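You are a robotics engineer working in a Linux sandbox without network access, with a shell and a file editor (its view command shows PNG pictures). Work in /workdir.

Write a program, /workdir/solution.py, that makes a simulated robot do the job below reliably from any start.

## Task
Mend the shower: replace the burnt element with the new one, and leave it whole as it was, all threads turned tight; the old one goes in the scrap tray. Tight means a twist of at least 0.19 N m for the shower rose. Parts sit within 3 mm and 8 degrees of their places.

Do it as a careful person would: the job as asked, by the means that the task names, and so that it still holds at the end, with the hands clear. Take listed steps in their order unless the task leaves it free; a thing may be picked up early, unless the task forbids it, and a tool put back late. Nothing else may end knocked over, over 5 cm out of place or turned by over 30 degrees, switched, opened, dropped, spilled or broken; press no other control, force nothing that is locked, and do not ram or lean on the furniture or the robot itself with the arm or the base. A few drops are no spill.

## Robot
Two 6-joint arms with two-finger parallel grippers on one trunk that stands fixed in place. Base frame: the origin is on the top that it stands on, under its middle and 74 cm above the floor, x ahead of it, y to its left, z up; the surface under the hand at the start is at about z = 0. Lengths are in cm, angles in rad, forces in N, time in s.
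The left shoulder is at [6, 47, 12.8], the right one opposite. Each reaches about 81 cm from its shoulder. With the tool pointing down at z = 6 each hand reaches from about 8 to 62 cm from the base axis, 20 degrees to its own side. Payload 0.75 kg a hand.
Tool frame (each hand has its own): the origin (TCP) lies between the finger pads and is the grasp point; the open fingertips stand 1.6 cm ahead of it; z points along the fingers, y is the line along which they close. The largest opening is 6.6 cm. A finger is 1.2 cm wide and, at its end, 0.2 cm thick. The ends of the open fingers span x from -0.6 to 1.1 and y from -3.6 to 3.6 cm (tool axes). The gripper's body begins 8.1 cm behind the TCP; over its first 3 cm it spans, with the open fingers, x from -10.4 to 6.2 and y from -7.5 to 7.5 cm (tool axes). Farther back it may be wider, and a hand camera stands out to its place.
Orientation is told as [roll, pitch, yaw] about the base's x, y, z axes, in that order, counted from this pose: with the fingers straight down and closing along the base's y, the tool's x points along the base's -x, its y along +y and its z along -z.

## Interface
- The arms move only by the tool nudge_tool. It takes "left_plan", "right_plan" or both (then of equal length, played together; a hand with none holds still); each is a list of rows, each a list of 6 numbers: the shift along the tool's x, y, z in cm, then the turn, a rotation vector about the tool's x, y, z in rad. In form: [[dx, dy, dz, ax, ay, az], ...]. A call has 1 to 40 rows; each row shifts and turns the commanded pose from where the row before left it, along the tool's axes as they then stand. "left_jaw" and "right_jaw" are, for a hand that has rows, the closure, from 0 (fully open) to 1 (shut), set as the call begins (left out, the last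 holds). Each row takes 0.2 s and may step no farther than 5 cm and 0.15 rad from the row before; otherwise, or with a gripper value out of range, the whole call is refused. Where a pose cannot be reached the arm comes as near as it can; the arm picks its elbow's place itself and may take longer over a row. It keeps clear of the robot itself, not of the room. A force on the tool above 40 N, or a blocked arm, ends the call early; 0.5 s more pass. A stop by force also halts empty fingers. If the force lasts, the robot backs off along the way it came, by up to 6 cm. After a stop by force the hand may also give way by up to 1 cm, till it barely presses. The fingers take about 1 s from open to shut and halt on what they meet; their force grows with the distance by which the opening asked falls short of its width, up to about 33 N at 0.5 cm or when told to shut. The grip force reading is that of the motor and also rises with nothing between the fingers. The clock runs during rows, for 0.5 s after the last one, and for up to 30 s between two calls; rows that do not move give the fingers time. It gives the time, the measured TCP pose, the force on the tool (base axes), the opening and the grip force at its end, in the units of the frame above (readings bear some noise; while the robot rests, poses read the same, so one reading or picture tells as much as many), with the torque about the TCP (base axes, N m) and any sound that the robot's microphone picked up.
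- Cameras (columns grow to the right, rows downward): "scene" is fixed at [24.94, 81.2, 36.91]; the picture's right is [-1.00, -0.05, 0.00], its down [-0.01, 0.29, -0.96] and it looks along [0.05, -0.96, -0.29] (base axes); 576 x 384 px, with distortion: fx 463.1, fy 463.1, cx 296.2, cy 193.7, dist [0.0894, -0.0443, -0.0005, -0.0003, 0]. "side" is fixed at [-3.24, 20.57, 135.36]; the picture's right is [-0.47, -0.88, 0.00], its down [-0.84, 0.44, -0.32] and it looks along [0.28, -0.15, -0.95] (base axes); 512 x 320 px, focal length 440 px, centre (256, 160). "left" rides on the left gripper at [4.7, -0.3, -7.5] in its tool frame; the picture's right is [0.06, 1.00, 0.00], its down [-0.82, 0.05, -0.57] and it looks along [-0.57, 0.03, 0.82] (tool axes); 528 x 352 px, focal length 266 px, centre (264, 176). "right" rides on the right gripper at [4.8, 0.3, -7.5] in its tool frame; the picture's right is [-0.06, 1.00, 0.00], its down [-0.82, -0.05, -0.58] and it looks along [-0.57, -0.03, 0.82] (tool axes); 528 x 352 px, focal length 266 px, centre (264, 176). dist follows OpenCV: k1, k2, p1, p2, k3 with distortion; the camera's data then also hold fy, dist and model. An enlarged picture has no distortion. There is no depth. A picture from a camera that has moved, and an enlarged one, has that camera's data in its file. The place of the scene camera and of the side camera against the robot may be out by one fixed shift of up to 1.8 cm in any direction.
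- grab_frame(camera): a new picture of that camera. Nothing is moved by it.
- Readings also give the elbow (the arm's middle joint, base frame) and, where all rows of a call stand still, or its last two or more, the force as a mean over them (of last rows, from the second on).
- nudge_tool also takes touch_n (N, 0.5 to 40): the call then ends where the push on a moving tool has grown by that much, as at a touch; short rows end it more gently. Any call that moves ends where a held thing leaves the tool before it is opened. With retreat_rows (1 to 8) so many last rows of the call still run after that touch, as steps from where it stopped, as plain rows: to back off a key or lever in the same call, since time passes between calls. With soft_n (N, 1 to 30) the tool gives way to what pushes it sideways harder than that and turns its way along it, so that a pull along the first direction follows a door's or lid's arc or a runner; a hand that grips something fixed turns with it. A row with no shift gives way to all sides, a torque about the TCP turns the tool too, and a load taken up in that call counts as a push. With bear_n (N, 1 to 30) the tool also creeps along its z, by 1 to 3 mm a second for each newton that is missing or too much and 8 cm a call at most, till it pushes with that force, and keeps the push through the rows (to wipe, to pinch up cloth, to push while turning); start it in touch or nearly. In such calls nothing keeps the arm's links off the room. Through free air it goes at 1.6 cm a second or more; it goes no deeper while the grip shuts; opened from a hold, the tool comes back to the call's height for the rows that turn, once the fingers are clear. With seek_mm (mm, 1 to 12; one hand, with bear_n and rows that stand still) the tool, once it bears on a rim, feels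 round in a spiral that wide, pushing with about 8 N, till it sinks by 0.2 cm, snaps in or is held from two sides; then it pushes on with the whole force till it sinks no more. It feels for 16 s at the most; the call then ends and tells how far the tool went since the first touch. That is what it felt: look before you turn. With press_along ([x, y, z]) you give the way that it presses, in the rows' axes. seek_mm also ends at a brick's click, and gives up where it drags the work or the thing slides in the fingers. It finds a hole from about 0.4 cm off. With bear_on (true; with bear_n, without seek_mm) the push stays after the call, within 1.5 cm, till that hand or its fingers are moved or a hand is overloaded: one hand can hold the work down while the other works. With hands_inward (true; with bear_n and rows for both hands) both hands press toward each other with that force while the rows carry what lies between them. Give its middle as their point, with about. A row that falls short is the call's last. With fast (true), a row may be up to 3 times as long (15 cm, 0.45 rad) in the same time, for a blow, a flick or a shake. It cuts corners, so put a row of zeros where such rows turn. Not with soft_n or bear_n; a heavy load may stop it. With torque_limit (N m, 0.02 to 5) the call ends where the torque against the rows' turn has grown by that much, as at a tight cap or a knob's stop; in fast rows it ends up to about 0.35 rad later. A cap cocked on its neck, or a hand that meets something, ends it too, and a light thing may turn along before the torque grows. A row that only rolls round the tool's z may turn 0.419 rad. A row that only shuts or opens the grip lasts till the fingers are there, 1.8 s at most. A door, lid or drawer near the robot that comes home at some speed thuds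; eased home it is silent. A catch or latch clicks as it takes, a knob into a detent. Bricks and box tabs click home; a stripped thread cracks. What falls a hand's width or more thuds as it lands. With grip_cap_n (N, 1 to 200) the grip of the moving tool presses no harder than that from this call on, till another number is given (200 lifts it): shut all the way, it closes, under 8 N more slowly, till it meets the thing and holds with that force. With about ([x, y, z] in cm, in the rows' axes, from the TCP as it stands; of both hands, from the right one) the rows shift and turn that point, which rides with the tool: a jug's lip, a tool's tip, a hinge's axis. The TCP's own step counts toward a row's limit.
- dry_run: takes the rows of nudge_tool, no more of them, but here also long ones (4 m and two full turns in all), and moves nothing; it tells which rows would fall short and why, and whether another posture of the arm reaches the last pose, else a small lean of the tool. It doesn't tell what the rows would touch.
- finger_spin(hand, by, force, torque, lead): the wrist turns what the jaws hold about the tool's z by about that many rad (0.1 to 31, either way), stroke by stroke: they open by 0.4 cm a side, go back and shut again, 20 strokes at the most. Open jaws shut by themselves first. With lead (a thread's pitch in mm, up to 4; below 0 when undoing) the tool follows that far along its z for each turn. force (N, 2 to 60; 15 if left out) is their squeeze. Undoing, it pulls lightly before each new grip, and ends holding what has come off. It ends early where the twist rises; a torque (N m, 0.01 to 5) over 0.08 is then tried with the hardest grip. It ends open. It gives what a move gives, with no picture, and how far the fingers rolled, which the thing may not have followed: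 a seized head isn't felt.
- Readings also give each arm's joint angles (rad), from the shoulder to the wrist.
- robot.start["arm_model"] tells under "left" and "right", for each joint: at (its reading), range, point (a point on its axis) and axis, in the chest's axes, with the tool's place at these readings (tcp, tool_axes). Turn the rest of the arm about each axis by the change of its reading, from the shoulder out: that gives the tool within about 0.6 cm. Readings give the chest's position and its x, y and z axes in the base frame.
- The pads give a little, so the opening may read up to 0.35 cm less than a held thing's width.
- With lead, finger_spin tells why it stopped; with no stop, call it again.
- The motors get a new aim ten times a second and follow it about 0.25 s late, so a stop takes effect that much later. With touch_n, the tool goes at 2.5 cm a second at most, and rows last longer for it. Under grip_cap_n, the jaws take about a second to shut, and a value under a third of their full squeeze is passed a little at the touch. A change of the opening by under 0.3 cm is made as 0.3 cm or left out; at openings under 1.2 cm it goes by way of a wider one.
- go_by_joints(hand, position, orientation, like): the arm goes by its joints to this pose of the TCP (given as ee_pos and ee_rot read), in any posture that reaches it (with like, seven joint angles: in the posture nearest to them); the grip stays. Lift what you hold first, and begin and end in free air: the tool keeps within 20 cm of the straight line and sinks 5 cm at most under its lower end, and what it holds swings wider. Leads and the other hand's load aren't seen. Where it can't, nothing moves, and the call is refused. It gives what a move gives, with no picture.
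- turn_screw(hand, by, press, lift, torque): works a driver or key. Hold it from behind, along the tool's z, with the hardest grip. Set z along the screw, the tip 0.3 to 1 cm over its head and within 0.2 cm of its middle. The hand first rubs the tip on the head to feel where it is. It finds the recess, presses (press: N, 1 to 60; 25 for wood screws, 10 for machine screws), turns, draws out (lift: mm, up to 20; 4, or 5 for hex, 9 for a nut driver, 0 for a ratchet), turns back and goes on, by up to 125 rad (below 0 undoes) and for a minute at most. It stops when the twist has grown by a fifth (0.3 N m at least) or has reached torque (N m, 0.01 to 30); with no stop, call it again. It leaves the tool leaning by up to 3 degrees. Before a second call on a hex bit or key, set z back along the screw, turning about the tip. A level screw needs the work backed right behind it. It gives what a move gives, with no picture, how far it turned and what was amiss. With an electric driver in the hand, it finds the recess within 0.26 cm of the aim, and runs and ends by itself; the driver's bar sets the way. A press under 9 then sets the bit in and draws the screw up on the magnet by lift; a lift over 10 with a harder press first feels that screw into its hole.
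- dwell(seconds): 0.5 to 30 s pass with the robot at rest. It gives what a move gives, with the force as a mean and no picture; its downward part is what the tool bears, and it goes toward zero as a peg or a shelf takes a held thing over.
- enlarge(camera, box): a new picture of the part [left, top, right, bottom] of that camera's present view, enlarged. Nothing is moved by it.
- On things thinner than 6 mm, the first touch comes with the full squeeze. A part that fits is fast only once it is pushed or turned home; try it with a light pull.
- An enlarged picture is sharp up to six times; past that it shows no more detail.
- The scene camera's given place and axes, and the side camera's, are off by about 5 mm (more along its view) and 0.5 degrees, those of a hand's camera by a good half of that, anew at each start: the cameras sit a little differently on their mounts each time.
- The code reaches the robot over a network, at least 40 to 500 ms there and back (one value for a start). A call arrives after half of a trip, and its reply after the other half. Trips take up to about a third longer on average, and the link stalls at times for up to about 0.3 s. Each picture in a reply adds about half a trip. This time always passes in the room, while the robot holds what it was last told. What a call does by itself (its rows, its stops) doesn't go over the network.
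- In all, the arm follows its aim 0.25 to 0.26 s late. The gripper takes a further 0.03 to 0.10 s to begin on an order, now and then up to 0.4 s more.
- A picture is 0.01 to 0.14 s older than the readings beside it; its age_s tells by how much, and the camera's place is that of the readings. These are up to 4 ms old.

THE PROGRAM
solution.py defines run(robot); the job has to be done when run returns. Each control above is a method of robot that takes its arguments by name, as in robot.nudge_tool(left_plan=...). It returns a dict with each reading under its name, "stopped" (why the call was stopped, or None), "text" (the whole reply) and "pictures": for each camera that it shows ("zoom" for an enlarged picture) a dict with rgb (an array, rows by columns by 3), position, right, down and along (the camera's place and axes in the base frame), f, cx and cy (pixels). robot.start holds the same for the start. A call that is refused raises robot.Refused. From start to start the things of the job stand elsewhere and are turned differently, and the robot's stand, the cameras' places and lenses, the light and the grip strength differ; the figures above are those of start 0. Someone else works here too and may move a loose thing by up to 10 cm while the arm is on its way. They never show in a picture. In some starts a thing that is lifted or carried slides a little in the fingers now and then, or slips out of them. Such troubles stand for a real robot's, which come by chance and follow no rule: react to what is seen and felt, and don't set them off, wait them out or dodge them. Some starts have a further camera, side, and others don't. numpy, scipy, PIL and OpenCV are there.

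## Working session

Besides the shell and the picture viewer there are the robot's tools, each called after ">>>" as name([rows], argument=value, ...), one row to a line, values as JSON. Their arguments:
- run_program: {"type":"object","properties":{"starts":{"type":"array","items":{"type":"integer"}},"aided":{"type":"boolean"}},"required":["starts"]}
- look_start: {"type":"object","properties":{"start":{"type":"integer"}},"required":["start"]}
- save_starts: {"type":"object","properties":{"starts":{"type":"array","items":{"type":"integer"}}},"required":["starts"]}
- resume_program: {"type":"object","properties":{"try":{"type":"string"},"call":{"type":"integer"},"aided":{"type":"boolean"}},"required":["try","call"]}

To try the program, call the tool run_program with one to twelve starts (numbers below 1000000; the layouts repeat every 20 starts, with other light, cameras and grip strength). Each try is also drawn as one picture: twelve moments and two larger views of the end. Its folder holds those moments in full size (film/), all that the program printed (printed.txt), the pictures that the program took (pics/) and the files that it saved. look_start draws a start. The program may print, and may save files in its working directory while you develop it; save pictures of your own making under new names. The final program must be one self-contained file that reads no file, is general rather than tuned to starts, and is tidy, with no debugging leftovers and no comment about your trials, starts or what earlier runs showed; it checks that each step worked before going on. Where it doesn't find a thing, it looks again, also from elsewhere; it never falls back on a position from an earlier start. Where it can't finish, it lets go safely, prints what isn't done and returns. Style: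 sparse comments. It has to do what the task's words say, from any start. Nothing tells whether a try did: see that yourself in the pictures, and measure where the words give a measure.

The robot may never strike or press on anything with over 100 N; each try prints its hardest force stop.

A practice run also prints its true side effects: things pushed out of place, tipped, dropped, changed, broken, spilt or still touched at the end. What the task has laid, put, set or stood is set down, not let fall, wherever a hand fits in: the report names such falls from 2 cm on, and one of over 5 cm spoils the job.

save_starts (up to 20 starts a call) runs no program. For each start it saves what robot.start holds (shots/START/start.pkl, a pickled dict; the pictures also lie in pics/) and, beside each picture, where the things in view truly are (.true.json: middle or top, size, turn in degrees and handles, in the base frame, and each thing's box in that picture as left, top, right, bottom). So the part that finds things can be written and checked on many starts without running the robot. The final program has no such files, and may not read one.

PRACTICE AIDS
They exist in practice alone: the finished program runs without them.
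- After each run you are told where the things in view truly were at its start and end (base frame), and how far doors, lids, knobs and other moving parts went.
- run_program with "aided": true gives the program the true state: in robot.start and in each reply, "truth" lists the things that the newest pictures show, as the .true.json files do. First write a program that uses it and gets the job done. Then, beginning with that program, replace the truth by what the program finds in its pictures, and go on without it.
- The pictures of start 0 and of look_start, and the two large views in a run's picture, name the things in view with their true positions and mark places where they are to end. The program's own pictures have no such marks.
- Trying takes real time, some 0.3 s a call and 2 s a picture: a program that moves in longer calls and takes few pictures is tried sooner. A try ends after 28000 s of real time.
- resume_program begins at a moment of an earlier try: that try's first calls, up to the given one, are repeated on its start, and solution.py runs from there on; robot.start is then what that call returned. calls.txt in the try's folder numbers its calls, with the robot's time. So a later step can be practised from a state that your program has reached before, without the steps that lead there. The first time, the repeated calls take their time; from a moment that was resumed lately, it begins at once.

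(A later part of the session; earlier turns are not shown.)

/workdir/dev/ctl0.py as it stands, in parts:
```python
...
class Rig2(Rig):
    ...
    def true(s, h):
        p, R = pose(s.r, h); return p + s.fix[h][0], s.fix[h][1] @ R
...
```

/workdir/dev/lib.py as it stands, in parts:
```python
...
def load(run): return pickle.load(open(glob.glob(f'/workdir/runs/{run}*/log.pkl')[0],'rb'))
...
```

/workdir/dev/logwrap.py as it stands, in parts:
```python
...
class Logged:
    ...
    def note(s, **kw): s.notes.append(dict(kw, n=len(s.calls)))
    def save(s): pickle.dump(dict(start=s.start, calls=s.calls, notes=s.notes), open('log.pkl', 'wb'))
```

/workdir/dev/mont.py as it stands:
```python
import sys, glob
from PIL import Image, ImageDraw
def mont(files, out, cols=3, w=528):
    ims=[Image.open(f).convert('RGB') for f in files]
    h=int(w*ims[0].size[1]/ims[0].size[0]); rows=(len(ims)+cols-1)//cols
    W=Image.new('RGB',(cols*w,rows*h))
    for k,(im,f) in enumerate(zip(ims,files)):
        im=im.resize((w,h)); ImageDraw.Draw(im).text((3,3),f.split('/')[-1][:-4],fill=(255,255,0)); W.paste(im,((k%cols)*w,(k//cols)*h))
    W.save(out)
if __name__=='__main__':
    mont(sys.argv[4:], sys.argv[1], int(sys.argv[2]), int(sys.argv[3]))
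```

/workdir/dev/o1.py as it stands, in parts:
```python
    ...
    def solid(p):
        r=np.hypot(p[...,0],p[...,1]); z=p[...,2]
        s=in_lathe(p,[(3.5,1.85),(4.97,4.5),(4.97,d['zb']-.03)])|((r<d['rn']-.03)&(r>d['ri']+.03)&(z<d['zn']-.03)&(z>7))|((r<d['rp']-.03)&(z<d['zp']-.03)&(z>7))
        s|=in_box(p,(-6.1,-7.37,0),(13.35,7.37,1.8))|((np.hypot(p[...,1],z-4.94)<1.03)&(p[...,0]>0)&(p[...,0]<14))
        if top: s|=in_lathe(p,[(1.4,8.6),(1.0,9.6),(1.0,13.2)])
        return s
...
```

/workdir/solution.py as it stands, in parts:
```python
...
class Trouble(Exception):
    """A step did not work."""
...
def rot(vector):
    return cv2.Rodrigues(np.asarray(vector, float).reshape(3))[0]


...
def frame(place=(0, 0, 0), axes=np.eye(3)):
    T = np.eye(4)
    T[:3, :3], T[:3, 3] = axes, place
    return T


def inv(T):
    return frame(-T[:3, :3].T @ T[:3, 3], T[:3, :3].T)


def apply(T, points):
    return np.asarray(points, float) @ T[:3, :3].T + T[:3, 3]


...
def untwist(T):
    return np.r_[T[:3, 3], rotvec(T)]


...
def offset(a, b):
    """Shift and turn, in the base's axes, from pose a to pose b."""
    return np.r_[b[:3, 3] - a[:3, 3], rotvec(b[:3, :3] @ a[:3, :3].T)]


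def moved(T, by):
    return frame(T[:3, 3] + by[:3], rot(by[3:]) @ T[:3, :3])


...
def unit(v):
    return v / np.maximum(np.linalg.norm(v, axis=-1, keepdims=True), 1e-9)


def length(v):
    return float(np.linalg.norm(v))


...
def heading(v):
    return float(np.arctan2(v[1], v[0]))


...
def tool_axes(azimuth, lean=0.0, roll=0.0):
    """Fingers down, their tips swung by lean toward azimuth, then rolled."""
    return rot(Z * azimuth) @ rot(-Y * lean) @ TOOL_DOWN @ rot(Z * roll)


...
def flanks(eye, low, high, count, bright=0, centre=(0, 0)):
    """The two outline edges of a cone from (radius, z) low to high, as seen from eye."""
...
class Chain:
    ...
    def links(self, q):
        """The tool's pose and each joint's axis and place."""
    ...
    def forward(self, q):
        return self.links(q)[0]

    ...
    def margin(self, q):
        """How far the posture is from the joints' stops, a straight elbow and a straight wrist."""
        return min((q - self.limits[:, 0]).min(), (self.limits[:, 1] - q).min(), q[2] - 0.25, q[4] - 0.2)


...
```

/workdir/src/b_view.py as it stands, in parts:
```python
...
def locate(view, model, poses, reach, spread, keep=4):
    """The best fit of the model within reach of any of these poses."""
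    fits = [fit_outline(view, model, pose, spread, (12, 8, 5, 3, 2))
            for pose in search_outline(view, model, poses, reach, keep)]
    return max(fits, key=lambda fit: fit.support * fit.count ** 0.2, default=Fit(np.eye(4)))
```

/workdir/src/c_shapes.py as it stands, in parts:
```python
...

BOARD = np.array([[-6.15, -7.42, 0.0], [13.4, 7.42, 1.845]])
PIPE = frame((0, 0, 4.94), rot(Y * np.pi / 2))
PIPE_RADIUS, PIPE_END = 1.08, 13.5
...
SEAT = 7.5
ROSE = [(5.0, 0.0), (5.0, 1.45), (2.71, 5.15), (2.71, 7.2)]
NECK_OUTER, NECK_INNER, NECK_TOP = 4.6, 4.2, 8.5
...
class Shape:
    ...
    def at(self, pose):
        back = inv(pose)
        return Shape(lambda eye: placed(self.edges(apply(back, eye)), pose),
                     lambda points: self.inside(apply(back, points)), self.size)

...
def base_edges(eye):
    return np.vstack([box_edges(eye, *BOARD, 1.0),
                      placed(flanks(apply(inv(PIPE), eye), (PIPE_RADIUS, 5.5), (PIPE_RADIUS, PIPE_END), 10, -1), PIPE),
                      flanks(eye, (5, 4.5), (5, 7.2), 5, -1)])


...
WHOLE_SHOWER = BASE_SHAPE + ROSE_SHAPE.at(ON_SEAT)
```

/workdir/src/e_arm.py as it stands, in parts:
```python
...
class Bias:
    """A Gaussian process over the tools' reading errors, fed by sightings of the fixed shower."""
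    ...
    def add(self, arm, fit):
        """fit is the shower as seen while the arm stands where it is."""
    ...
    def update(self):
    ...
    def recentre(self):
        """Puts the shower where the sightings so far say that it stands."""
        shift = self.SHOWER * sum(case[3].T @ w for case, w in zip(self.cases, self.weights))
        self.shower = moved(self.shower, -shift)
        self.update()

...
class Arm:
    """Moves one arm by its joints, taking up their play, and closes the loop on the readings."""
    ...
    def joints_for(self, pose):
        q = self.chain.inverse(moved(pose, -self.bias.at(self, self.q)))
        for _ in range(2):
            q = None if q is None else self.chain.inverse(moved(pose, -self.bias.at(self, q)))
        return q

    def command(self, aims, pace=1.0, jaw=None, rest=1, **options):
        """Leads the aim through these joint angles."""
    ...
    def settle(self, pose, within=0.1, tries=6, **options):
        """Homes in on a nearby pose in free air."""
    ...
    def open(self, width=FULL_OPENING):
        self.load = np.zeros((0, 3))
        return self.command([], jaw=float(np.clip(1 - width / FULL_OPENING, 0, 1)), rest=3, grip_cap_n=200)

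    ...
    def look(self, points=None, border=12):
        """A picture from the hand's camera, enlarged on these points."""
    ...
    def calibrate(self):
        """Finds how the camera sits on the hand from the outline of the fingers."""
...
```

```bash
cd /workdir && cat src/e_arm.py dev/lib.py dev/logwrap.py dev/x1.py
```

```text
# ---------------------------------------------------------------- how far the tools are from their readings

def cross_matrix(v):
    return np.cross(np.eye(3), v)


def lever(arm):
    """Maps a shift and a turn about one point to those of another point, arm away from it."""
    M = np.eye(6)
    M[:3, 3:] = -cross_matrix(arm)
    return M


def both(R):
    return np.kron(np.eye(2), R)


class Bias:
    """A Gaussian process over the tools' reading errors, fed by sightings of the fixed shower."""

    LOCAL = np.array([0.12] * 3 + [0.008] * 3) ** 2
    DRIFT = np.array([0.04] * 3 + [0.003] * 3) ** 2
    NOISE = np.array([0.015] * 3 + [0.002] * 3) ** 2
    SHOWER = np.array([1.5, 1.5, 0, 0, 0, 0.04])

    def __init__(self):
        self.shower, self.sightings, self.weights = None, [], None

    def describe(self, arm, q):
        """The ways in which the shower's place and this arm's flaws show in the tool's pose."""
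        T = arm.chain.forward(q)
        wrist = T[:3, :3] @ rot(-arm.chain.roll_sense * q[5] * Z)
        own = np.hstack([arm.chain.jacobian(q) * [0.025, 0.025, 0.025, 0.05, 0.03, 0.05],
                         np.eye(6)[:, :3] * 0.6, both(wrist)[:, 3:] * 0.025,
                         both(T[:3, :3]) * ([0.06] * 3 + [0.006] * 3)])
        return arm, q, own, lever(T[:3, 3] - self.shower[:3, 3]) * self.SHOWER

    def covariance(self, a, b, apart):
        K = a[3] @ b[3].T
        if a[0] is b[0]:
            near = np.exp(-0.5 * (((a[1] - b[1]) / [0.5, 0.4, 0.5, 0.6, 0.6, 2.5]) ** 2).sum())
            K = K + a[2] @ b[2].T + np.diag(near * (self.LOCAL + self.DRIFT * np.exp(-apart / 2)))
        return K

    def add(self, arm, fit):
        """fit is the shower as seen while the arm stands where it is."""
        if self.shower is None:
            self.shower = frame(fit.pose[:3, 3] * [1, 1, 0], rot(Z * heading(fit.pose[:3, 0])))
        tool = inv(fit.pose) @ arm.pose
        to_tool = lever(tool[:3, 3])
        self.sightings.append((arm, arm.q, arm.read, tool, 6 * to_tool @ np.linalg.inv(fit.information) @ to_tool.T))
        self.sightings = self.sightings[:10] + self.sightings[10:][-30:]
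        self.update()

    def update(self):
        R = both(self.shower[:3, :3])
        self.cases = [self.describe(arm, q) for arm, q, *_ in self.sightings]
        K = np.block([[self.covariance(a, b, abs(i - j)) for j, b in enumerate(self.cases)]
                      for i, a in enumerate(self.cases)])
        for i, sighting in enumerate(self.sightings):
            K[6 * i:6 * i + 6, 6 * i:6 * i + 6] += R @ sighting[4] @ R.T + np.diag(self.NOISE)
        errors = [offset(read, self.shower @ tool) for _, _, read, tool, _ in self.sightings]
        self.weights = np.linalg.solve(K, np.concatenate(errors)).reshape(-1, 6)

    def recentre(self):
        """Puts the shower where the sightings so far say that it stands."""
        shift = self.SHOWER * sum(case[3].T @ w for case, w in zip(self.cases, self.weights))
        self.shower = moved(self.shower, -shift)
        self.update()

    def at(self, arm, q):
        if self.shower is None:
            return np.zeros(6)
        here, last = self.describe(arm, q), len(self.cases) - 1
        return sum(self.covariance(here, case, last - i) @ self.weights[i] for i, case in enumerate(self.cases))


# ---------------------------------------------------------------- an arm

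FULL_OPENING = 6.6


class Arm:
    """Moves one arm by its joints, taking up their play, and closes the loop on the readings."""

    PLAY = np.array([0.003, 0.015, 0.007, 0.004, 0.004, 0.003])
    STIFFNESS = np.array([50.0, 280.0, 250.0, 14.0, 45.0, 12.0]) * 100

    def __init__(self, robot, hand, bias):
        self.robot, self.hand, self.bias = robot, hand, bias
        self.chain = Chain(robot.start['arm_model'][hand], np.array(robot.start['chest position']))
        self.heard, self.load = [], np.zeros((0, 3))
        self.take(robot.start)
        self.aim, self.slack, self.strain = self.q, np.zeros(6), np.zeros(6)
        self.given_mount = self.mount = inv(self.read) @ camera_pose(robot.start['pictures'][hand])

    def take(self, reply):
        self.reply = reply
        self.opening, self.force, self.torque = (
            np.array(reply[f'{self.hand}_{key}'], float) for key in ('grip_width', 'contact_force', 'ft_torque'))
        axes = Rotation.from_euler('xyz', reply[f'{self.hand}_ee_rot']).as_matrix() @ TOOL_DOWN
        self.read = frame(reply[f'{self.hand}_ee_pos'], axes)
        self.q = self.chain.refine(self.read, np.array(reply[f'{self.hand}_joint angles'])[self.chain.used])
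        self.stopped = reply.get('stopped')
        if reply.get('heard'):
            self.heard.append(str(reply['heard']))

    @property
    def pose(self):
        """Where the tool truly is, as far as known."""
        return moved(self.read, self.bias.at(self, self.q))

    def joints_for(self, pose):
        q = self.chain.inverse(moved(pose, -self.bias.at(self, self.q)))
        for _ in range(2):
            q = None if q is None else self.chain.inverse(moved(pose, -self.bias.at(self, q)))
        return q

    def command(self, aims, pace=1.0, jaw=None, rest=1, **options):
        """Leads the aim through these joint angles."""
        poses = [self.chain.forward(self.aim)]
        for a, b in zip([self.aim] + aims, aims):
            rolls = np.allclose(a[:5], b[:5])
            fine = [self.chain.forward(a + (b - a) * s) for s in np.linspace(0, 1, 9)]
            moves = np.array([offset(u, v) for u, v in zip(fine, fine[1:])])
            size = 8 * max(np.linalg.norm(moves[:, :3], axis=1).max() / 4,
                           np.linalg.norm(moves[:, 3:], axis=1).max() / (0.14 if not rolls else 0.145))
            count = int(size / pace) + 1
            poses += [self.chain.forward(a + (b - a) * (k + 1) / count) for k in range(count)]
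        rows = [untwist(inv(a) @ b).tolist() for a, b in zip(poses, poses[1:])] + [[0.0] * 6] * rest
        if jaw is not None:
            options[f'{self.hand}_jaw'] = jaw
        before, change = self.q, (aims[-1] - self.aim if aims else 0)
        self.aim = self.aim + change
        for first in range(0, len(rows), 40):
            self.take(self.robot.nudge_tool(**{f'{self.hand}_plan': rows[first:first + 40]}, **options))
            if self.stopped:
                self.aim, self.slack, self.strain = self.q, self.PLAY * [0, 1, 1, 0, 0, 0], np.zeros(6)
                return False
        lag = self.slack + self.strain + change - (self.q - before)
        self.slack = np.clip(lag, -self.PLAY, self.PLAY)
        self.strain = lag - self.slack
        return True

    def step(self, dq, **options):
        """Turns the joints by dq, the play taken up first."""
        sense = np.clip(dq / 0.002, -1, 1)
        take_up = abs(sense) * (np.sign(dq) * self.PLAY - self.slack)
        return self.command([self.aim + take_up, self.aim + take_up + dq], **options)

    def correction(self, pose):
        """The joint change toward a nearby pose; small ones spare the sticky shoulder."""
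        miss = offset(self.pose, pose)
        dq = self.chain.refine(moved(self.read, miss), self.q) - self.q
        if abs(dq[1]) < 0.004 and self.slack[1] * np.sign(dq[1]) < 0.7 * self.PLAY[1]:
            weights = np.array([1, 1, 1, 4, 4, 4.0])
            J = self.chain.jacobian(self.q) * weights[:, None] * [1, 0, 1, 1, 1, 1]
            dq = np.linalg.solve(J.T @ J + 0.5 * np.eye(6), J.T @ (miss * weights))
        return dq

    def settle(self, pose, within=0.1, tries=6, **options):
        """Homes in on a nearby pose in free air."""
        for _ in range(tries):
            miss = offset(self.pose, pose)
            if length(miss[:3]) < within and length(miss[3:]) < 0.01 + within / 12:
                return True
            self.strain = np.zeros(6)
            if not self.step(self.correction(pose), **options):
                return False
        return length(offset(self.pose, pose)[:3]) < 2 * within

    def slide(self, pose, stride=1.0, pace=0.3):
        """Goes straight to a pose, stride by stride, steering back onto the line."""
        start = self.pose
        way = offset(start, pose)
        count = int(max(length(way[:3]), 15 * length(way[3:])) / stride) + 1
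        for k in range(count):
            self.strain = np.zeros(6)
            if not self.step(self.correction(moved(start, way * (k + 1) / count)), pace=pace):
                return False
        return True

    def push(self, force):
        """Adds this force, in N, to what the tool presses with, and hardly tilts it."""
        return self.step(self.chain.jacobian(self.q)[:3].T @ force / self.STIFFNESS, pace=0.1)

    def ease(self):
        """Takes off what the tool presses with."""
        return self.command([self.aim - self.strain - self.slack], pace=0.3)

    def open(self, width=FULL_OPENING):
        self.load = np.zeros((0, 3))
        return self.command([], jaw=float(np.clip(1 - width / FULL_OPENING, 0, 1)), rest=3, grip_cap_n=200)

    def shut(self, force=200):
        self.command([], jaw=1.0, rest=6, grip_cap_n=force)
        return float(self.opening)

    def look(self, points=None, border=12):
        """A picture from the hand's camera, enlarged on these points."""
        if points is None:
            picture = self.robot.grab_frame(camera=self.hand)['pictures'][self.hand]
        else:
            whole = View(self.robot.start['pictures'][self.hand], self.pose @ self.mount)
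            pixels, size = whole.project(points), np.array([whole.width, whole.height])
            low, high = np.clip(pixels.min(0) - border, 0, size), np.clip(pixels.max(0) + border, 0, size)
            half = size / 2 * np.clip(((high - low) / size).max(), 0.17, 1)
            middle = np.clip((low + high) / 2, half, size - half)
            box = [int(round(v)) for v in (*(middle - half), *(middle + half))]
            picture = self.robot.enlarge(camera=self.hand, box=box)['pictures']['zoom']
        self.read = camera_pose(picture) @ inv(self.given_mount)
        self.q = self.chain.refine(self.read, self.q, 1)
        view = View(picture, self.pose @ self.mount)
        hide_fingers(view, self.pose, self.opening)
        return view

    def calibrate(self):
        """Finds how the camera sits on the hand from the outline of the fingers."""
        picture = self.robot.enlarge(camera=self.hand, box=[130, 80, 400, 260])['pictures']['zoom']
        self.given_mount = inv(self.read) @ camera_pose(picture)
        view, fingers = View(picture, self.given_mount), fingers_model(self.opening)
        start = search_outline(view, fingers, [frame(Z * z) for z in (-0.4, 0, 0.4)], 1.0)[0]
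        fit = fit_outline(view, fingers, start, [0.4] * 3 + [0.005] * 3, (20, 12, 8, 5, 3, 2), np.eye(4))
        self.mount = inv(fit.pose) @ self.given_mount if fit.support > 0.7 else self.given_mount
        return fit.support > 0.85
import glob, pickle, sys, os
src=''.join(open(f).read() for f in sorted(glob.glob('/workdir/src/*.py')))
exec(compile(src,'<src>','exec'))
np.set_printoptions(precision=3, suppress=True, linewidth=200)
def load(run): return pickle.load(open(glob.glob(f'/workdir/runs/{run}*/log.pkl')[0],'rb'))
def readpose(r,h): return frame(r[h+'_ee_pos'], Rotation.from_euler('xyz', r[h+'_ee_rot']).as_matrix()@TOOL_DOWN)
def draw(view, model=None, pose=None, img=None, color=(255,0,255), k=1):
    if img is None:
        img=view.rgb.copy(); img[view.hidden]=img[view.hidden]//2+np.uint8([0,0,90])
        if k!=1: img=cv2.resize(img,None,fx=k,fy=k,interpolation=cv2.INTER_CUBIC)
    if model is not None:
        e,px,n,s=outline(view,model,pose)
        for p in px[view.shows(px)]: cv2.circle(img,(int(round((p[0]+.5)*k-.5)),int(round((p[1]+.5)*k-.5))),1 if k>1 else 0,color,-1); 
        if k==1:
            for p in px[view.shows(px)]: img[int(round(p[1])):int(round(p[1]))+2,int(round(p[0])):int(round(p[0]))+2]=color
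    return img
def sheet(ims, out='/workdir/pics/m.png', cols=3, w=None):
    if w: ims=[cv2.resize(i,(w,int(w*2/3)),interpolation=cv2.INTER_AREA) for i in ims]
    h,w=max(i.shape[0] for i in ims),max(i.shape[1] for i in ims); rows=(len(ims)+cols-1)//cols
    W=np.zeros((rows*h,cols*w,3),np.uint8)
    for k,i in enumerate(ims): W[k//cols*h:k//cols*h+i.shape[0],k%cols*w:k%cols*w+i.shape[1]]=i
    cv2.imwrite(out,W[...,::-1])
def label(img,t): 
    img=np.ascontiguousarray(img); cv2.putText(img,str(t),(4,16),0,0.5,(0,0,0),3); cv2.putText(img,str(t),(4,16),0,0.5,(255,255,0),1); return img
def mounts(L):
    out={}
    for s in L['shots']:
        if s['tag']=='finger' and s['box'] is not None and s['r'][s['cam']+'_grip_width']>6:
            h=s['cam']; v=View(s['pic']); v.pose=inv(readpose(s['r'],h))@v.pose; m=fingers_model(s['r'][h+'_grip_width'])
            p=search_outline(v,m,[np.eye(4)],0.9)[0]; f=fit_outline(v,m,p,[.4,.4,.4,.005,.005,.005],(20,12,8,5,3,2),prior=np.eye(4))
            out[h]=(v.pose,inv(f.pose)@v.pose,f.support)
    return out
def bundle(V, poses, maker, d, free, reaches, spread=(1,1,1,.08,.08,.08), sig=0.5):
    d=dict(d); d0=dict(d); poses=list(poses); pri=list(poses); spread=np.array(spread,float)
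    for reach in reaches:
        data=[]
        for v,p in zip(V,poses):
            eye=apply(inv(p),v.pose[:3,3]); full=maker(d)(eye,False); e,f,n,w=match_edges(v,maker(d),p,reach)
            data.append((eye,cKDTree(full[:,:6]).query(e[:,:6])[1],f,n,w,len(full)))
        for it in range(3):
            H=np.eye(len(free))/sig**2; g=np.array([d[k]-d0[k] for k in free])/sig**2; keep=[]; allm=[]
            for v,p,p0,(eye,idx,f,n,w,N) in zip(V,poses,pri,data):
                def miss(pts,x=np.zeros(6)): return ((v.project(apply(p@twist(x),pts))-f)*n).sum(1)
                def pts(dd):
                    E=maker(dd)(eye,False); return E[idx,:3] if len(E)==N else None
                P=pts(d)
                if P is None: keep.append(None); continue
                m=miss(P); Jp=np.array([miss(P,s)-m for s in np.eye(6)*1e-4]).T*1e4
                Jd=np.array([(lambda Q: miss(Q)-m if Q is not None else 0*m)(pts({**d,k:d[k]+1e-4})) for k in free]).T*1e4
                W=w/(1+(m/(.35*reach))**2)**2; allm.append(m[w>.4])
                A=Jp.T@(Jp*W[:,None])+np.diag(spread**-2); B=Jp.T@(Jd*W[:,None]); a=Jp.T@(W*m)+untwist(inv(p0)@p)/spread**2
                H+=Jd.T@(Jd*W[:,None])-B.T@np.linalg.solve(A,B); g+=Jd.T@(W*m)-B.T@np.linalg.solve(A,a); keep.append((A,B,a))
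            dx=-np.linalg.solve(H,g)
            for k,x in zip(free,dx): d[k]+=x
            poses=[p if k is None else p@twist(-np.linalg.solve(k[0],k[2]+k[1]@dx)) for p,k in zip(poses,keep)]
    print({k:round(float(d[k]),3) for k in free},'med',np.median(abs(np.concatenate(allm))))
    return d,poses


# ---- dev only
import pickle, time as _time
np.set_printoptions(precision=3, suppress=True, linewidth=200)
class Logged:
    def __init__(s, robot):
        s._r = robot; s.start = robot.start; s.Refused = robot.Refused; s.calls = []; s.notes = []
    def __getattr__(s, name):
        def call(**kw):
            r = getattr(s._r, name)(**kw); s.calls.append((name, kw, {k: v for k, v in r.items() if k != 'text' or 'pictures' not in r or not r['pictures']})); return r
        return call
    def note(s, **kw): s.notes.append(dict(kw, n=len(s.calls)))
    def save(s): pickle.dump(dict(start=s.start, calls=s.calls, notes=s.notes), open('log.pkl', 'wb'))
def run(robot):
    robot=Logged(robot); st=robot.start
    def rp(r,h): return frame(r[h+'_ee_pos'], Rotation.from_euler('xyz', r[h+'_ee_rot']).as_matrix()@TOOL_DOWN)
    C={h:Chain(st['arm_model'][h],np.array(st['chest position'])) for h in ('left','right')}
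    U={h:C[h].inverse(rp(st,h)) for h in C}
    def go(h,u,tag,hold=0):
        c=C[h]; n=1
        while True:
            P=[c.forward(U[h]+(u-U[h])*k/n) for k in range(n+1)]; rows=[untwist(inv(a)@b) for a,b in zip(P,P[1:])]
            if max(max(length(r[:3])/4,length(r[3:])/.14) for r in rows)<1: break
            n+=1
        r=robot.nudge_tool(**{h+'_plan':[[float(x) for x in r] for r in rows]+[[0]*6]*hold}); U[h]=u.copy()
        q=c.inverse(rp(r,h)); robot.note(h=h,u=u.copy(),q=q,tag=tag,r=r)
        if r['stopped']: print(tag,r['stopped'])
        return q
    S=np.array([t['centre'] for t in st['truth'] if t['name']=='shower rose'][0])*[1,1,0]
    go('left',C['left'].inverse(frame((35,40,26),tool_axes(0))),'home')
    rng=np.random.default_rng(1); c=C['right']
    go('right',c.inverse(frame((30,-25,27),tool_axes(.7,.2,-.7))),'home')
    for i in range(24):
        while True:
            az=rng.uniform(-.5,1.5); u=c.inverse(frame(rng.uniform((18,-35,22),(42,-5,28)),tool_axes(az,rng.uniform(0,.9),rng.uniform(-1,1))))
            if u is not None and c.margin(u)>.1: break
        go('right',u,'big'); go('right',u+rng.choice([-1,1],6)*.05*[1,-1,1,1,1,1],'mid')
    u=c.inverse(frame(S+(-6,0,23),tool_axes(0,.96))); go('right',u,'pre')
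    u=c.inverse(frame(S+(-6,0,18),tool_axes(0,.96))); go('right',u,'pre')
    robot.enlarge(camera='right',box=[130,90,400,270])
    for step,n in ((.003,12),(-.003,16),(.002,22),(-.006,9),(.006,8)):
        for k in range(n):
            go('right',U['right']+step*np.array([1,-1,-1,1,1,1]),'small',hold=int(step==.002))
            if k%2: robot.enlarge(camera='right',box=[114,0,414,200])
    robot.save()
```

```bash
cd /workdir && python -c "
import cv2,numpy as np
ims=[cv2.imread(f'start0/pics/000_{n}.png') for n in ('scene','side','left','right')]
ims=[cv2.resize(i,(720,480)) for i in ims]
cv2.imwrite('pics/m.png',np.vstack([np.hstack(ims[:2]),np.hstack(ims[2:])]))
"; python - <<'E'
import json,glob
d=json.load(open(glob.glob('/workdir/shots/0/**/*scene*.true.json',recursive=True)[0]))
for t in d['things']: print(t)
E
ls runs/011_start0 runs/012_start0 runs/012_start0/pics | head -80
```

```text
{'name': 'new element', 'centre': [22.0, -1.0, 1.0], 'size': [2.6, 1.9, 5.4], 'yaw': 143.0, 'tilt': 90, 'foot_top_z': [0.0, 1.9], 'box': [321, 251, 345, 268]}
{'name': 'shower rose', 'centre': [36.5, -10.0, 11.1], 'size': [10.0, 10.0, 7.2], 'yaw': -90.0, 'tilt': 0, 'foot_top_z': [7.5, 14.7], 'box': [238, 174, 287, 219]}
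{'name': 'shower scrap', 'top': [36.5, 23.0, 0.4], 'size': [12.4, 9.4], 'yaw': -90.0}
{'name': 'slotted block', 'centre': [35.0, 7.0, 0.8], 'size': [11.0, 4.4, 1.5], 'yaw': -90.0, 'tilt': 0, 'foot_top_z': [0.0, 1.5], 'box': [244, 260, 277, 294]}
{'name': 'scrap tray', 'centre': [36.5, 23.0, 1.5], 'size': [13.0, 10.0, 3.0], 'yaw': -90.0, 'tilt': 0, 'foot_top_z': [0.0, 3.0], 'box': [191, 292, 275, 362]}
{'name': 'shower leaflet', 'centre': [62.1, -23.1, 13.3], 'size': [42.0, 19.3, 26.5], 'yaw': -100.0, 'tilt': 0, 'foot_top_z': [0.0, 26.5], 'box': [66, 99, 233, 261]}
runs/011_start0:
calls.txt
film
film.png
log.pkl
pics
printed.txt
solution.py

runs/012_start0:
calls.txt
film
film.png
log.pkl
pics
printed.txt
solution.py

runs/012_start0/pics:
218_zoom.json
218_zoom.png
221_right.json
221_right.png
233_side.json
233_side.png
235_scene.json
235_scene.png
239_zoom.json
239_zoom.png
242_zoom.json
242_zoom.png
246_zoom.json
246_zoom.png
260_zoom.json
260_zoom.png
268_side.json
268_side.png
269_scene.json
269_scene.png
270_zoom.json
270_zoom.png
271_zoom.json
271_zoom.png
274_zoom.json
274_zoom.png
275_zoom.json
275_zoom.png
278_zoom.json
278_zoom.png
```

View /workdir/pics/m.png

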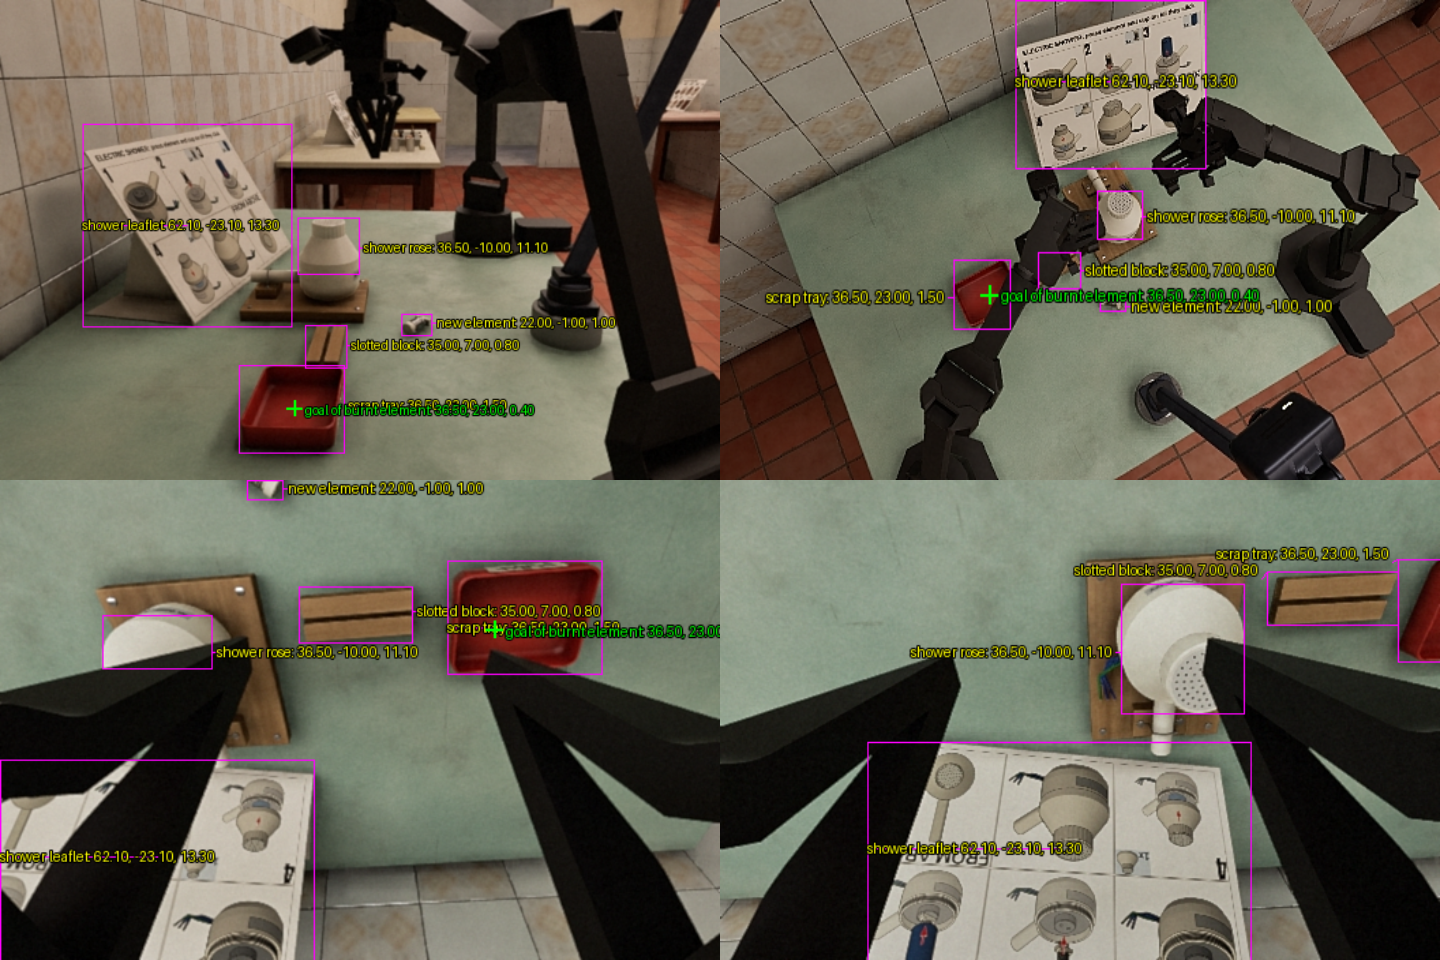

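```bash
cd /workdir && ls runs/011_start0/pics/*.png runs/010_start0/pics/*.png runs/013_start0/pics/*.png | tr '\n' ' '; python dev/mont.py pics/m.png 3 528 runs/012_start0/pics/{218_zoom,221_right,239_zoom,242_zoom,246_zoom,260_zoom,270_zoom,274_zoom,278_zoom}.png
```

```text
runs/010_start0/pics/090_right.png runs/010_start0/pics/098_side.png runs/010_start0/pics/099_scene.png runs/010_start0/pics/106_side.png runs/010_start0/pics/107_scene.png runs/010_start0/pics/113_side.png runs/010_start0/pics/115_scene.png runs/010_start0/pics/121_side.png runs/010_start0/pics/122_scene.png runs/010_start0/pics/128_side.png runs/010_start0/pics/129_scene.png runs/010_start0/pics/131_side.png runs/010_start0/pics/132_scene.png runs/010_start0/pics/133_zoom.png runs/010_start0/pics/134_right.png runs/011_start0/pics/138_right.png runs/011_start0/pics/139_right.png runs/011_start0/pics/142_right.png runs/011_start0/pics/144_zoom.png runs/011_start0/pics/147_right.png runs/011_start0/pics/153_side.png runs/011_start0/pics/154_scene.png runs/011_start0/pics/155_right.png runs/011_start0/pics/163_side.png runs/011_start0/pics/164_scene.png runs/011_start0/pics/166_side.png runs/011_start0/pics/167_scene.png runs/011_start0/pics/170_right.png runs/011_start0/pics/174_right.png runs/011_start0/pics/176_zoom.png runs/011_start0/pics/179_right.png runs/011_start0/pics/180_zoom.png runs/011_start0/pics/183_right.png runs/011_start0/pics/184_zoom.png runs/011_start0/pics/188_right.png runs/011_start0/pics/189_zoom.png runs/011_start0/pics/200_right.png runs/011_start0/pics/202_right.png runs/011_start0/pics/212_side.png runs/011_start0/pics/213_scene.png runs/011_start0/pics/214_right.png runs/011_start0/pics/215_zoom.png runs/013_start0/pics/302_side.png runs/013_start0/pics/303_scene.png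 runs/013_start0/pics/327_side.png runs/013_start0/pics/328_scene.png runs/013_start0/pics/347_side.png runs/013_start0/pics/348_scene.png runs/013_start0/pics/369_side.png runs/013_start0/pics/370_scene.png runs/013_start0/pics/394_side.png runs/013_start0/pics/395_scene.png runs/013_start0/pics/418_side.png runs/013_start0/pics/419_scene.png 
```

View /workdir/pics/m.png

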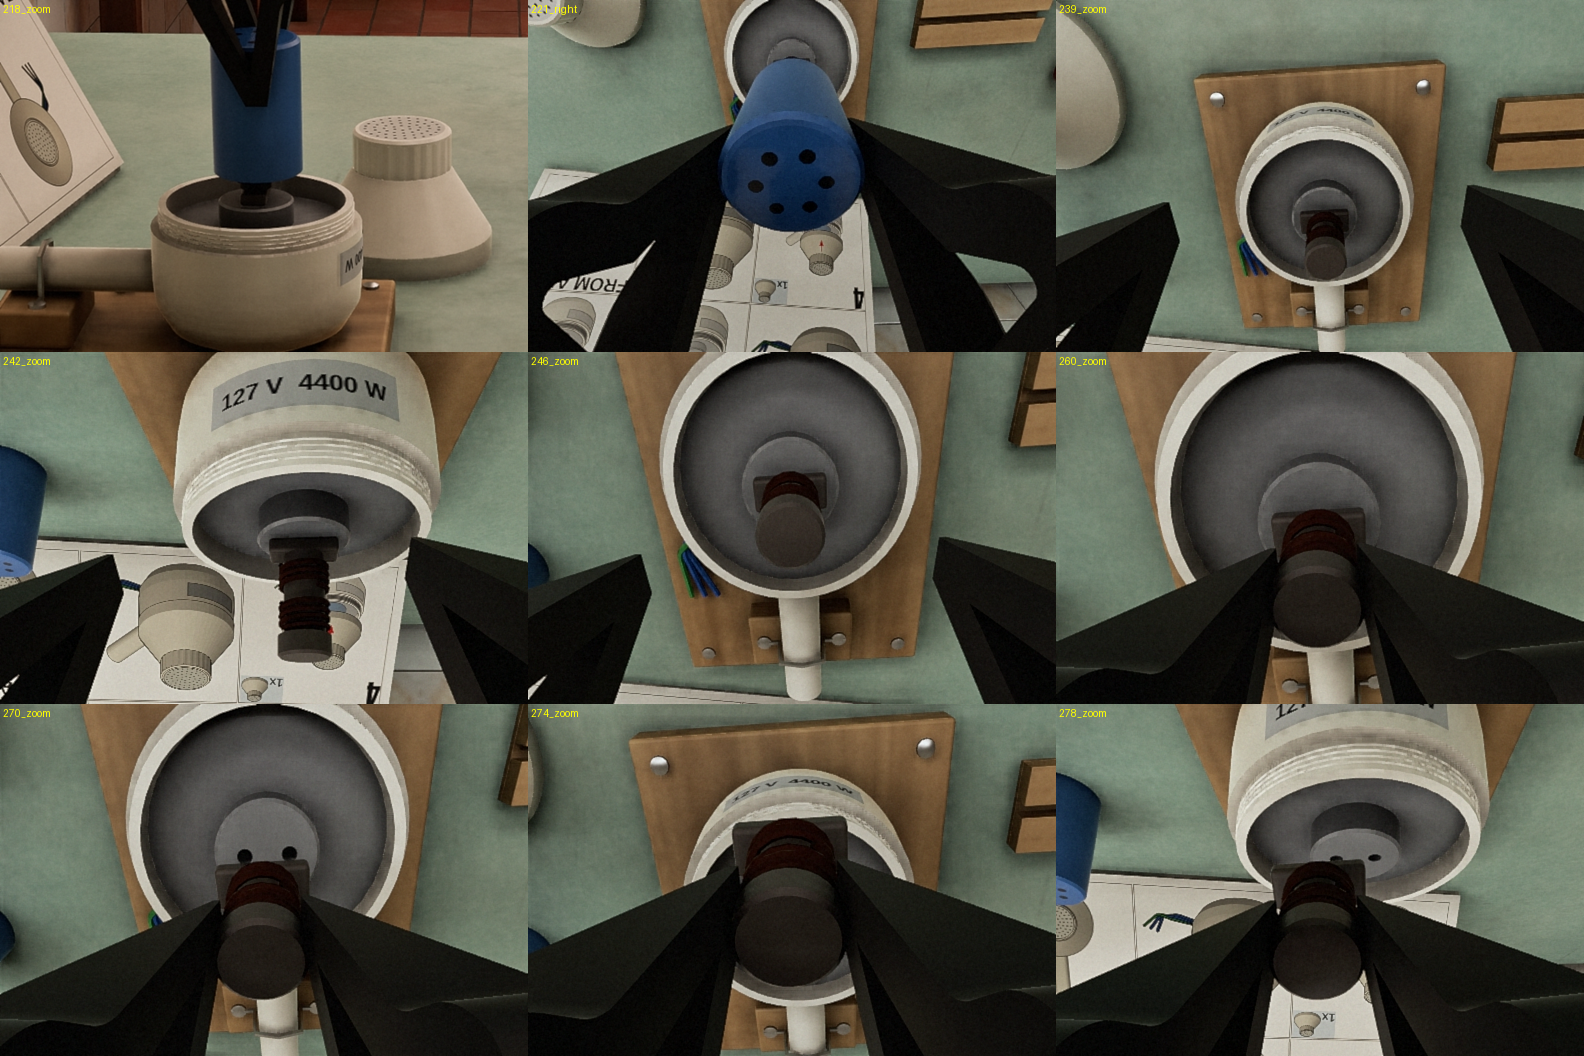

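```bash
cd /workdir && python - <<'E'
import re
s=open('src/c_shapes.py').read()
s=s.replace("BOARD = np.array([[-6.15, -7.42, 0.0], [13.4, 7.42, 1.845]])","BOARD = np.array([[-6.17, -7.44, 0.31], [13.38, 7.44, 2.03]])")
s=s.replace("PIPE = frame((0, 0, 4.94)","PIPE = frame((0, 0, 5.13)")
s=s.replace("ROSE = [(5.0, 0.0), (5.0, 1.45), (2.71, 5.15), (2.71, 7.2)]","ROSE = [(5.04, 0.0), (5.04, 1.49), (2.74, 5.17), (2.74, 7.2)]")
s=s.replace("flanks(eye, (5, 4.5), (5, 7.2), 5, -1)","flanks(eye, (5.01, 4.5), (5.01, 7.2), 5, -1)")
open('src/c_shapes.py','w').write(s)
s=open('src/e_arm.py').read()
s=s.replace("LOCAL = np.array([0.12] * 3 + [0.008] * 3) ** 2","LOCAL = np.array([0.08] * 3 + [0.005] * 3) ** 2")
s=s.replace("""    def __init__(self, robot, hand, bias):
        self.robot, self.hand, self.bias = robot, hand, bias
""","""    def __init__(self, robot, hand, bias, room):
        self.robot, self.hand, self.bias, self.room = robot, hand, bias, room
""")
s=s.replace("""    def correction(self, pose):""","""    def facing(self, point):
        \"\"\"The azimuth of a point as seen from the shoulder.\"\"\"
        return heading(point - self.chain.shoulder)

    def gap(self, q, opening=None, but=()):
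        \"\"\"How far the arm and what it holds are from the things in the room.\"\"\"
        T, _, joints = self.chain.links(q)
        T = moved(T, self.bias.at(self, q))
        hand = apply(T, np.vstack([hand_points(self.opening if opening is None else opening), self.load]))
        limbs = np.vstack([np.linspace(apply(T, -14 * Z), joints[4], 3), np.linspace(joints[4], joints[2], 8)])
        return min(self.room.distance(hand, but), self.room.distance(limbs, but) - 5)

    def reaches(self, pose, gap=None, **options):
        q = self.joints_for(pose)
        return q is not None and self.chain.margin(q) > 0.03 and (gap is None or self.gap(q, **options) > gap)

    def route(self, goal, gap=2.5):
        \"\"\"Joint angles to go through so that the arm keeps clear on its way to the goal.\"\"\"
        ends = [(self.chain.forward(q)[:3, 3], self.gap(q) - 0.3) for q in (self.q, goal)]

        def clear(a, b):
            for q in np.linspace(a, b, int(np.abs((b - a) * [30, 30, 25, 12, 12, 6]).max()) + 3)[1:]:
                place = self.chain.forward(q)[:3, 3]
                wanted = min(gap, *(has + 0.15 * length(place - end) for end, has in ends))
                if self.chain.margin(q) < -0.05 or self.gap(q) < wanted:
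                    return False
            return True

        def raised(q, by):
            return q - by * np.array([0, 1, 0, 0, 0, 0])

        start, chance = self.q, np.random.default_rng(0)
        ways = [[]] + [[raised(start, a), raised(goal, b)] for a, b in LIFTS]
        ways += [[raised(start, 0.15), raised((start + goal) / 2, 0.25) + chance.normal(0, 0.3, 6), raised(goal, 0.15)]
                 for _ in range(40)]
        for way in ways:
            if all(clear(a, b) for a, b in zip([start] + way, way + [goal])):
                return way + [goal]
        raise Trouble(f'no clear way for the {self.hand} arm')

    def travel(self, pose, pace=1.0, **options):
        \"\"\"Goes to a pose through free air.\"\"\"
        for _ in range(3):
            goal = self.joints_for(pose)
            if goal is None:
                raise Trouble(f'the {self.hand} arm cannot reach a pose')
            way, lead = self.route(goal), self.aim - self.q - self.slack
            last = np.sign(goal - ([self.q] + way)[-2]) * self.PLAY
            arrived = self.command([q + lead for q in way[:-1]] + [goal + lead + last], pace, **options)
            self.strain = np.zeros(6)
            if arrived and np.abs(self.q - goal).max() < 0.08:
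                return
            if arrived:
                self.aim = self.q + lead + self.slack
        raise Trouble(f'the {self.hand} arm is held up on its way')

    def correction(self, pose):""")
s=s.replace("FULL_OPENING = 6.6\n","FULL_OPENING = 6.6\nLIFTS = [(0.1, 0), (0, 0.1), (0.1, 0.1), (0.2, 0.1), (0.1, 0.2), (0.2, 0.2), (0.3, 0.3), (0.45, 0.45)]\n")
open('src/e_arm.py','w').write(s)
E
cat > src/d_room.py <<'E'


# ---------------------------------------------------------------- what the hands must keep clear of

def lattice(low, high, spacing):
    axes = [np.linspace(a, b, int((b - a) / spacing) + 2) for a, b in zip(low, high)]
    return np.stack(np.meshgrid(*axes), -1).reshape(-1, len(axes))


HOUSING = np.vstack([lattice((-4, -7.5, -11), (3, 7.5, -8.1), 3), lattice((-10.4, -3, -12), (-4, 3, -8.1), 3),
                     lattice((3, -3, -11), (6.2, 3, -7.5), 3)])
FINGER = np.array([(x, y, 1.6 - back) for back in (0, 1, 2, 3.5, 5, 6.5, 8)
                   for x in (-0.4 - 0.37 * back, 0.6 + 0.2 * back) for y in (0.1 * back, 0.17 + 0.45 * back)])


def hand_points(opening):
    finger = FINGER + Y * opening / 2
    return np.vstack([HOUSING, finger, finger * [1, -1, 1]])


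def post(centre, radius, top):
    def distance(points):
        sides = np.c_[np.linalg.norm(points[:, :2] - centre[:2], axis=1) - radius, points[:, 2] - top]
        return np.linalg.norm(np.maximum(sides, 0), axis=1) + np.minimum(sides.max(1), 0)
    return distance


def slab(pose, low, high):
    def distance(points):
        local = apply(inv(pose), points)
        sides = np.maximum(np.subtract(low, local), local - high)
        return np.linalg.norm(np.maximum(sides, 0), axis=1) + np.minimum(sides.max(1), 0)
    return distance


class Room:
    """Named solids, each a function from points to their distances."""

    def __init__(self):
        self.solids = {'table': lambda points: points[:, 2], 'trunk': post(np.zeros(2), 5.5, 45)}

    def distance(self, points, but=()):
        return min(solid(points).min() for name, solid in self.solids.items() if name not in but)
E
cat > dev/x2.py <<'E'
def truth(robot,name): return [t for t in robot.start['truth'] if t['name']==name][0]
def viewing(arm, target, distance, azimuth, tilt, roll=0.0):
    axes = tool_axes(azimuth, tilt - 0.33, 0) 
    ray = axes @ unit(np.array([-0.34, 0, 1]))
    axes = rot(ray * roll) @ axes
    return frame(target - distance * ray - axes @ arm.mount[:3, 3], axes)
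def run(robot):
    robot=Logged(robot)
    try: explore(robot)
    finally: robot.save()
def explore(robot):
    bias,room=Bias(),Room(); L,R=(Arm(robot,h,bias,room) for h in ('left','right'))
    S=np.array(truth(robot,'shower rose')['centre'])*[1,1,0]; E=np.array(truth(robot,'new element')['centre'])
    room.solids.update(body=post(S,5.1,15),board=slab(frame(S),(-6.3,-7.5,0),(16,7.5,2.1)),pipe=slab(frame(S),(0,-3,0),(16,3,6.5)),
        leaflet=slab(frame(S+(15,0,0),rot(Y*0.63)),(0,-40,-20),(30,40,33)))
    for k,(az,roll) in enumerate([(0,0),(0,1.57)]):
        L.travel(frame((25,42,22),tool_axes(az,0,roll))); robot.note(tag='grip',T=L.read)
        robot.grab_frame(camera='scene')
    L.travel(frame((30,42,24),tool_axes(0))); print('cal',L.calibrate(),R.calibrate())
    for az,tilt,d in [(.6,.5,30),(1.2,.7,28),(0,.7,28),(.6,.9,24),(.3,.4,24),(.9,1.1,24)]:
        P=viewing(R,S+(1,0,7),d,az,tilt)
        if not R.reaches(P,2): print('no'); continue
        R.travel(P); e=offset(R.pose,P); n=len(robot.calls); ok=R.settle(P,0.08); n=len(robot.calls)-n
        v=R.look(); S0=frame(S) if bias.shower is None else bias.shower
        f=locate(v,WHOLE_SHOWER,[S0],4,[1,1,1,.06,.06,.06]); print(e,ok,n,f.support,f.count,offset(S0,f.pose))
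        if f.support>.5: bias.add(R,f)
    bias.recentre(); print('S',S,untwist(bias.shower))
    for az,tilt,d,roll in [(.9,.1,18,0),(.9,.5,16,0),(0,.6,16,0),(1.8,.6,16,0),(.9,1.0,16,0),(-.5,.7,15,0),(2.4,.7,15,0),(.9,-.4,16,0),(.5,.3,13,0),(1.4,.3,13,0)]:
        P=viewing(R,E,d,az,tilt,roll)
        if not R.reaches(P,1.5): print('no',az,tilt); continue
        R.travel(P); v=R.look(E+lattice((-2.6,-2.6,-1),(2.6,2.6,1),9)); robot.note(tag='el',pose=v.pose,tool=R.pose,E=E)
    R.travel(frame((25,-30,26),tool_axes(.6)))
E
cat src/*.py dev/logwrap.py dev/x2.py > solution.py; python -c "import solution"
```

```text
(no output)
```

>>> run_program(starts=[0], aided=true)

```text
start 0: the program crashed; ended at 21 s after 15 calls; force stops 0; side effects: none; picture: runs/016_start0/film.png
truly, at the start (base frame, cm): new element middle [22.0, -1.0, 1.0], turned 143.0 degrees; shower rose middle [36.5, -10.0, 11.1], turned -90.0 degrees; shower scrap top [36.5, 23.0, 0.4], turned -90.0 degrees; slotted block middle [35.0, 7.0, 0.8], turned -90.0 degrees; scrap tray middle [36.5, 23.0, 1.5], turned -90.0 degrees; shower leaflet middle [62.1, -23.1, 13.3], turned -100.0 degrees
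truly, at the end (base frame, cm): new element middle [22.0, -1.0, 1.0], turned 143.0 degrees; shower rose middle [36.5, -10.0, 11.1], turned -90.0 degrees; shower scrap top [36.5, 23.0, 0.4], turned -90.0 degrees; scrap tray middle [36.5, 23.0, 1.5], turned -90.0 degrees; slotted block middle [35.0, 7.0, 0.8], turned -90.0 degrees; shower leaflet middle [62.1, -23.1, 13.3], turned -100.0 degrees
cal True True
[-0.028 -0.054  0.2    0.01   0.002 -0.002] True 6 0.9 220 [ 2.317 -1.176  0.228 -0.046 -0.063 -0.008]
Traceback (most recent call last):
  File "solution.py", line 901, in run
    try: explore(robot)
         ~~~~~~~^^^^^^^
  File "solution.py", line 918, in explore
    if f.support>.5: bias.add(R,f)
                     ~~~~~~~~^^^^^
  File "solution.py", line 645, in add
    tool = inv(fit.pose) @ arm.pose
                           ^^^^^^^^
  File "solution.py", line 708, in pose
    return moved(self.read, self.bias.at(self, self.q))
                            ~~~~~~~~~~~~^^^^^^^^^^^^^^
  File "solution.py", line 670, in at
    here, last = self.describe(arm, q), len(self.cases) - 1
                                            ^^^^^^^^^^
AttributeError: 'Bias' object has no attribute 'cases'
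```

```bash
cd /workdir && python - <<'E'
s=open('src/e_arm.py').read()
s=s.replace("""        if self.shower is None:
            return np.zeros(6)
        here""","""        if self.weights is None:
            return np.zeros(6)
        here""")
open('src/e_arm.py','w').write(s)
s=open('dev/x2.py').read()
s=s.replace("bias.add(R,f)\n","bias.add(R,f); bias.recentre()\n")
open('dev/x2.py','w').write(s)
E
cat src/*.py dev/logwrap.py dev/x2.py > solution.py
```

```text
(no output)
```

>>> run_program(starts=[0], aided=true)

```text
start 0: the program ran to its end; ended at 77 s after 56 calls; force stops 0; side effects: none; picture: runs/017_start0/film.png
truly, at the start (base frame, cm): new element middle [22.0, -1.0, 1.0], turned 143.0 degrees; shower rose middle [36.5, -10.0, 11.1], turned -90.0 degrees; shower scrap top [36.5, 23.0, 0.4], turned -90.0 degrees; slotted block middle [35.0, 7.0, 0.8], turned -90.0 degrees; scrap tray middle [36.5, 23.0, 1.5], turned -90.0 degrees; shower leaflet middle [62.1, -23.1, 13.3], turned -100.0 degrees
truly, at the end (base frame, cm): new element middle [22.0, -1.0, 1.0], turned 143.0 degrees; shower rose middle [36.5, -10.0, 11.1], turned -90.0 degrees; shower scrap top [36.5, 23.0, 0.4], turned -90.0 degrees; scrap tray middle [36.5, 23.0, 1.5], turned -90.0 degrees; shower leaflet middle [62.1, -23.1, 13.3], turned -100.0 degrees; slotted block middle [35.0, 7.0, 0.8], turned -90.0 degrees
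cal True True
[-0.028 -0.094  0.22   0.012  0.001  0.002] True 2 0.8727272727272727 220 [ 2.317 -1.195  0.229 -0.046 -0.063 -0.008]
[ 0.108 -0.028 -0.233 -0.003  0.001  0.003] True 5 0.9365853658536586 205 [-0.208  0.162 -0.067  0.003  0.005  0.007]
[-0.018 -0.071  0.209  0.009  0.005 -0.009] True 4 0.9441340782122905 179 [-0.051  0.199  0.101  0.01  -0.007  0.007]
[ 0.2   -0.003 -0.247 -0.008  0.002  0.003] True 3 0.9282051282051282 195 [-0.136  0.016 -0.011  0.001  0.001  0.006]
[-0.294 -0.027  0.073 -0.004 -0.003 -0.002] False 6 0.8858695652173914 184 [ 0.118 -0.009 -0.046 -0.001  0.001 -0.002]
[ 0.058  0.291 -0.418 -0.014  0.008  0.009] True 2 0.8894472361809045 199 [-0.081  0.034  0.059  0.009  0.     0.003]
S [ 36.5 -10.    0. ] [35.929 -9.005  0.     0.     0.     0.015]
no 1.8 0.6
no 2.4 0.7
no 0.9 -0.4
```

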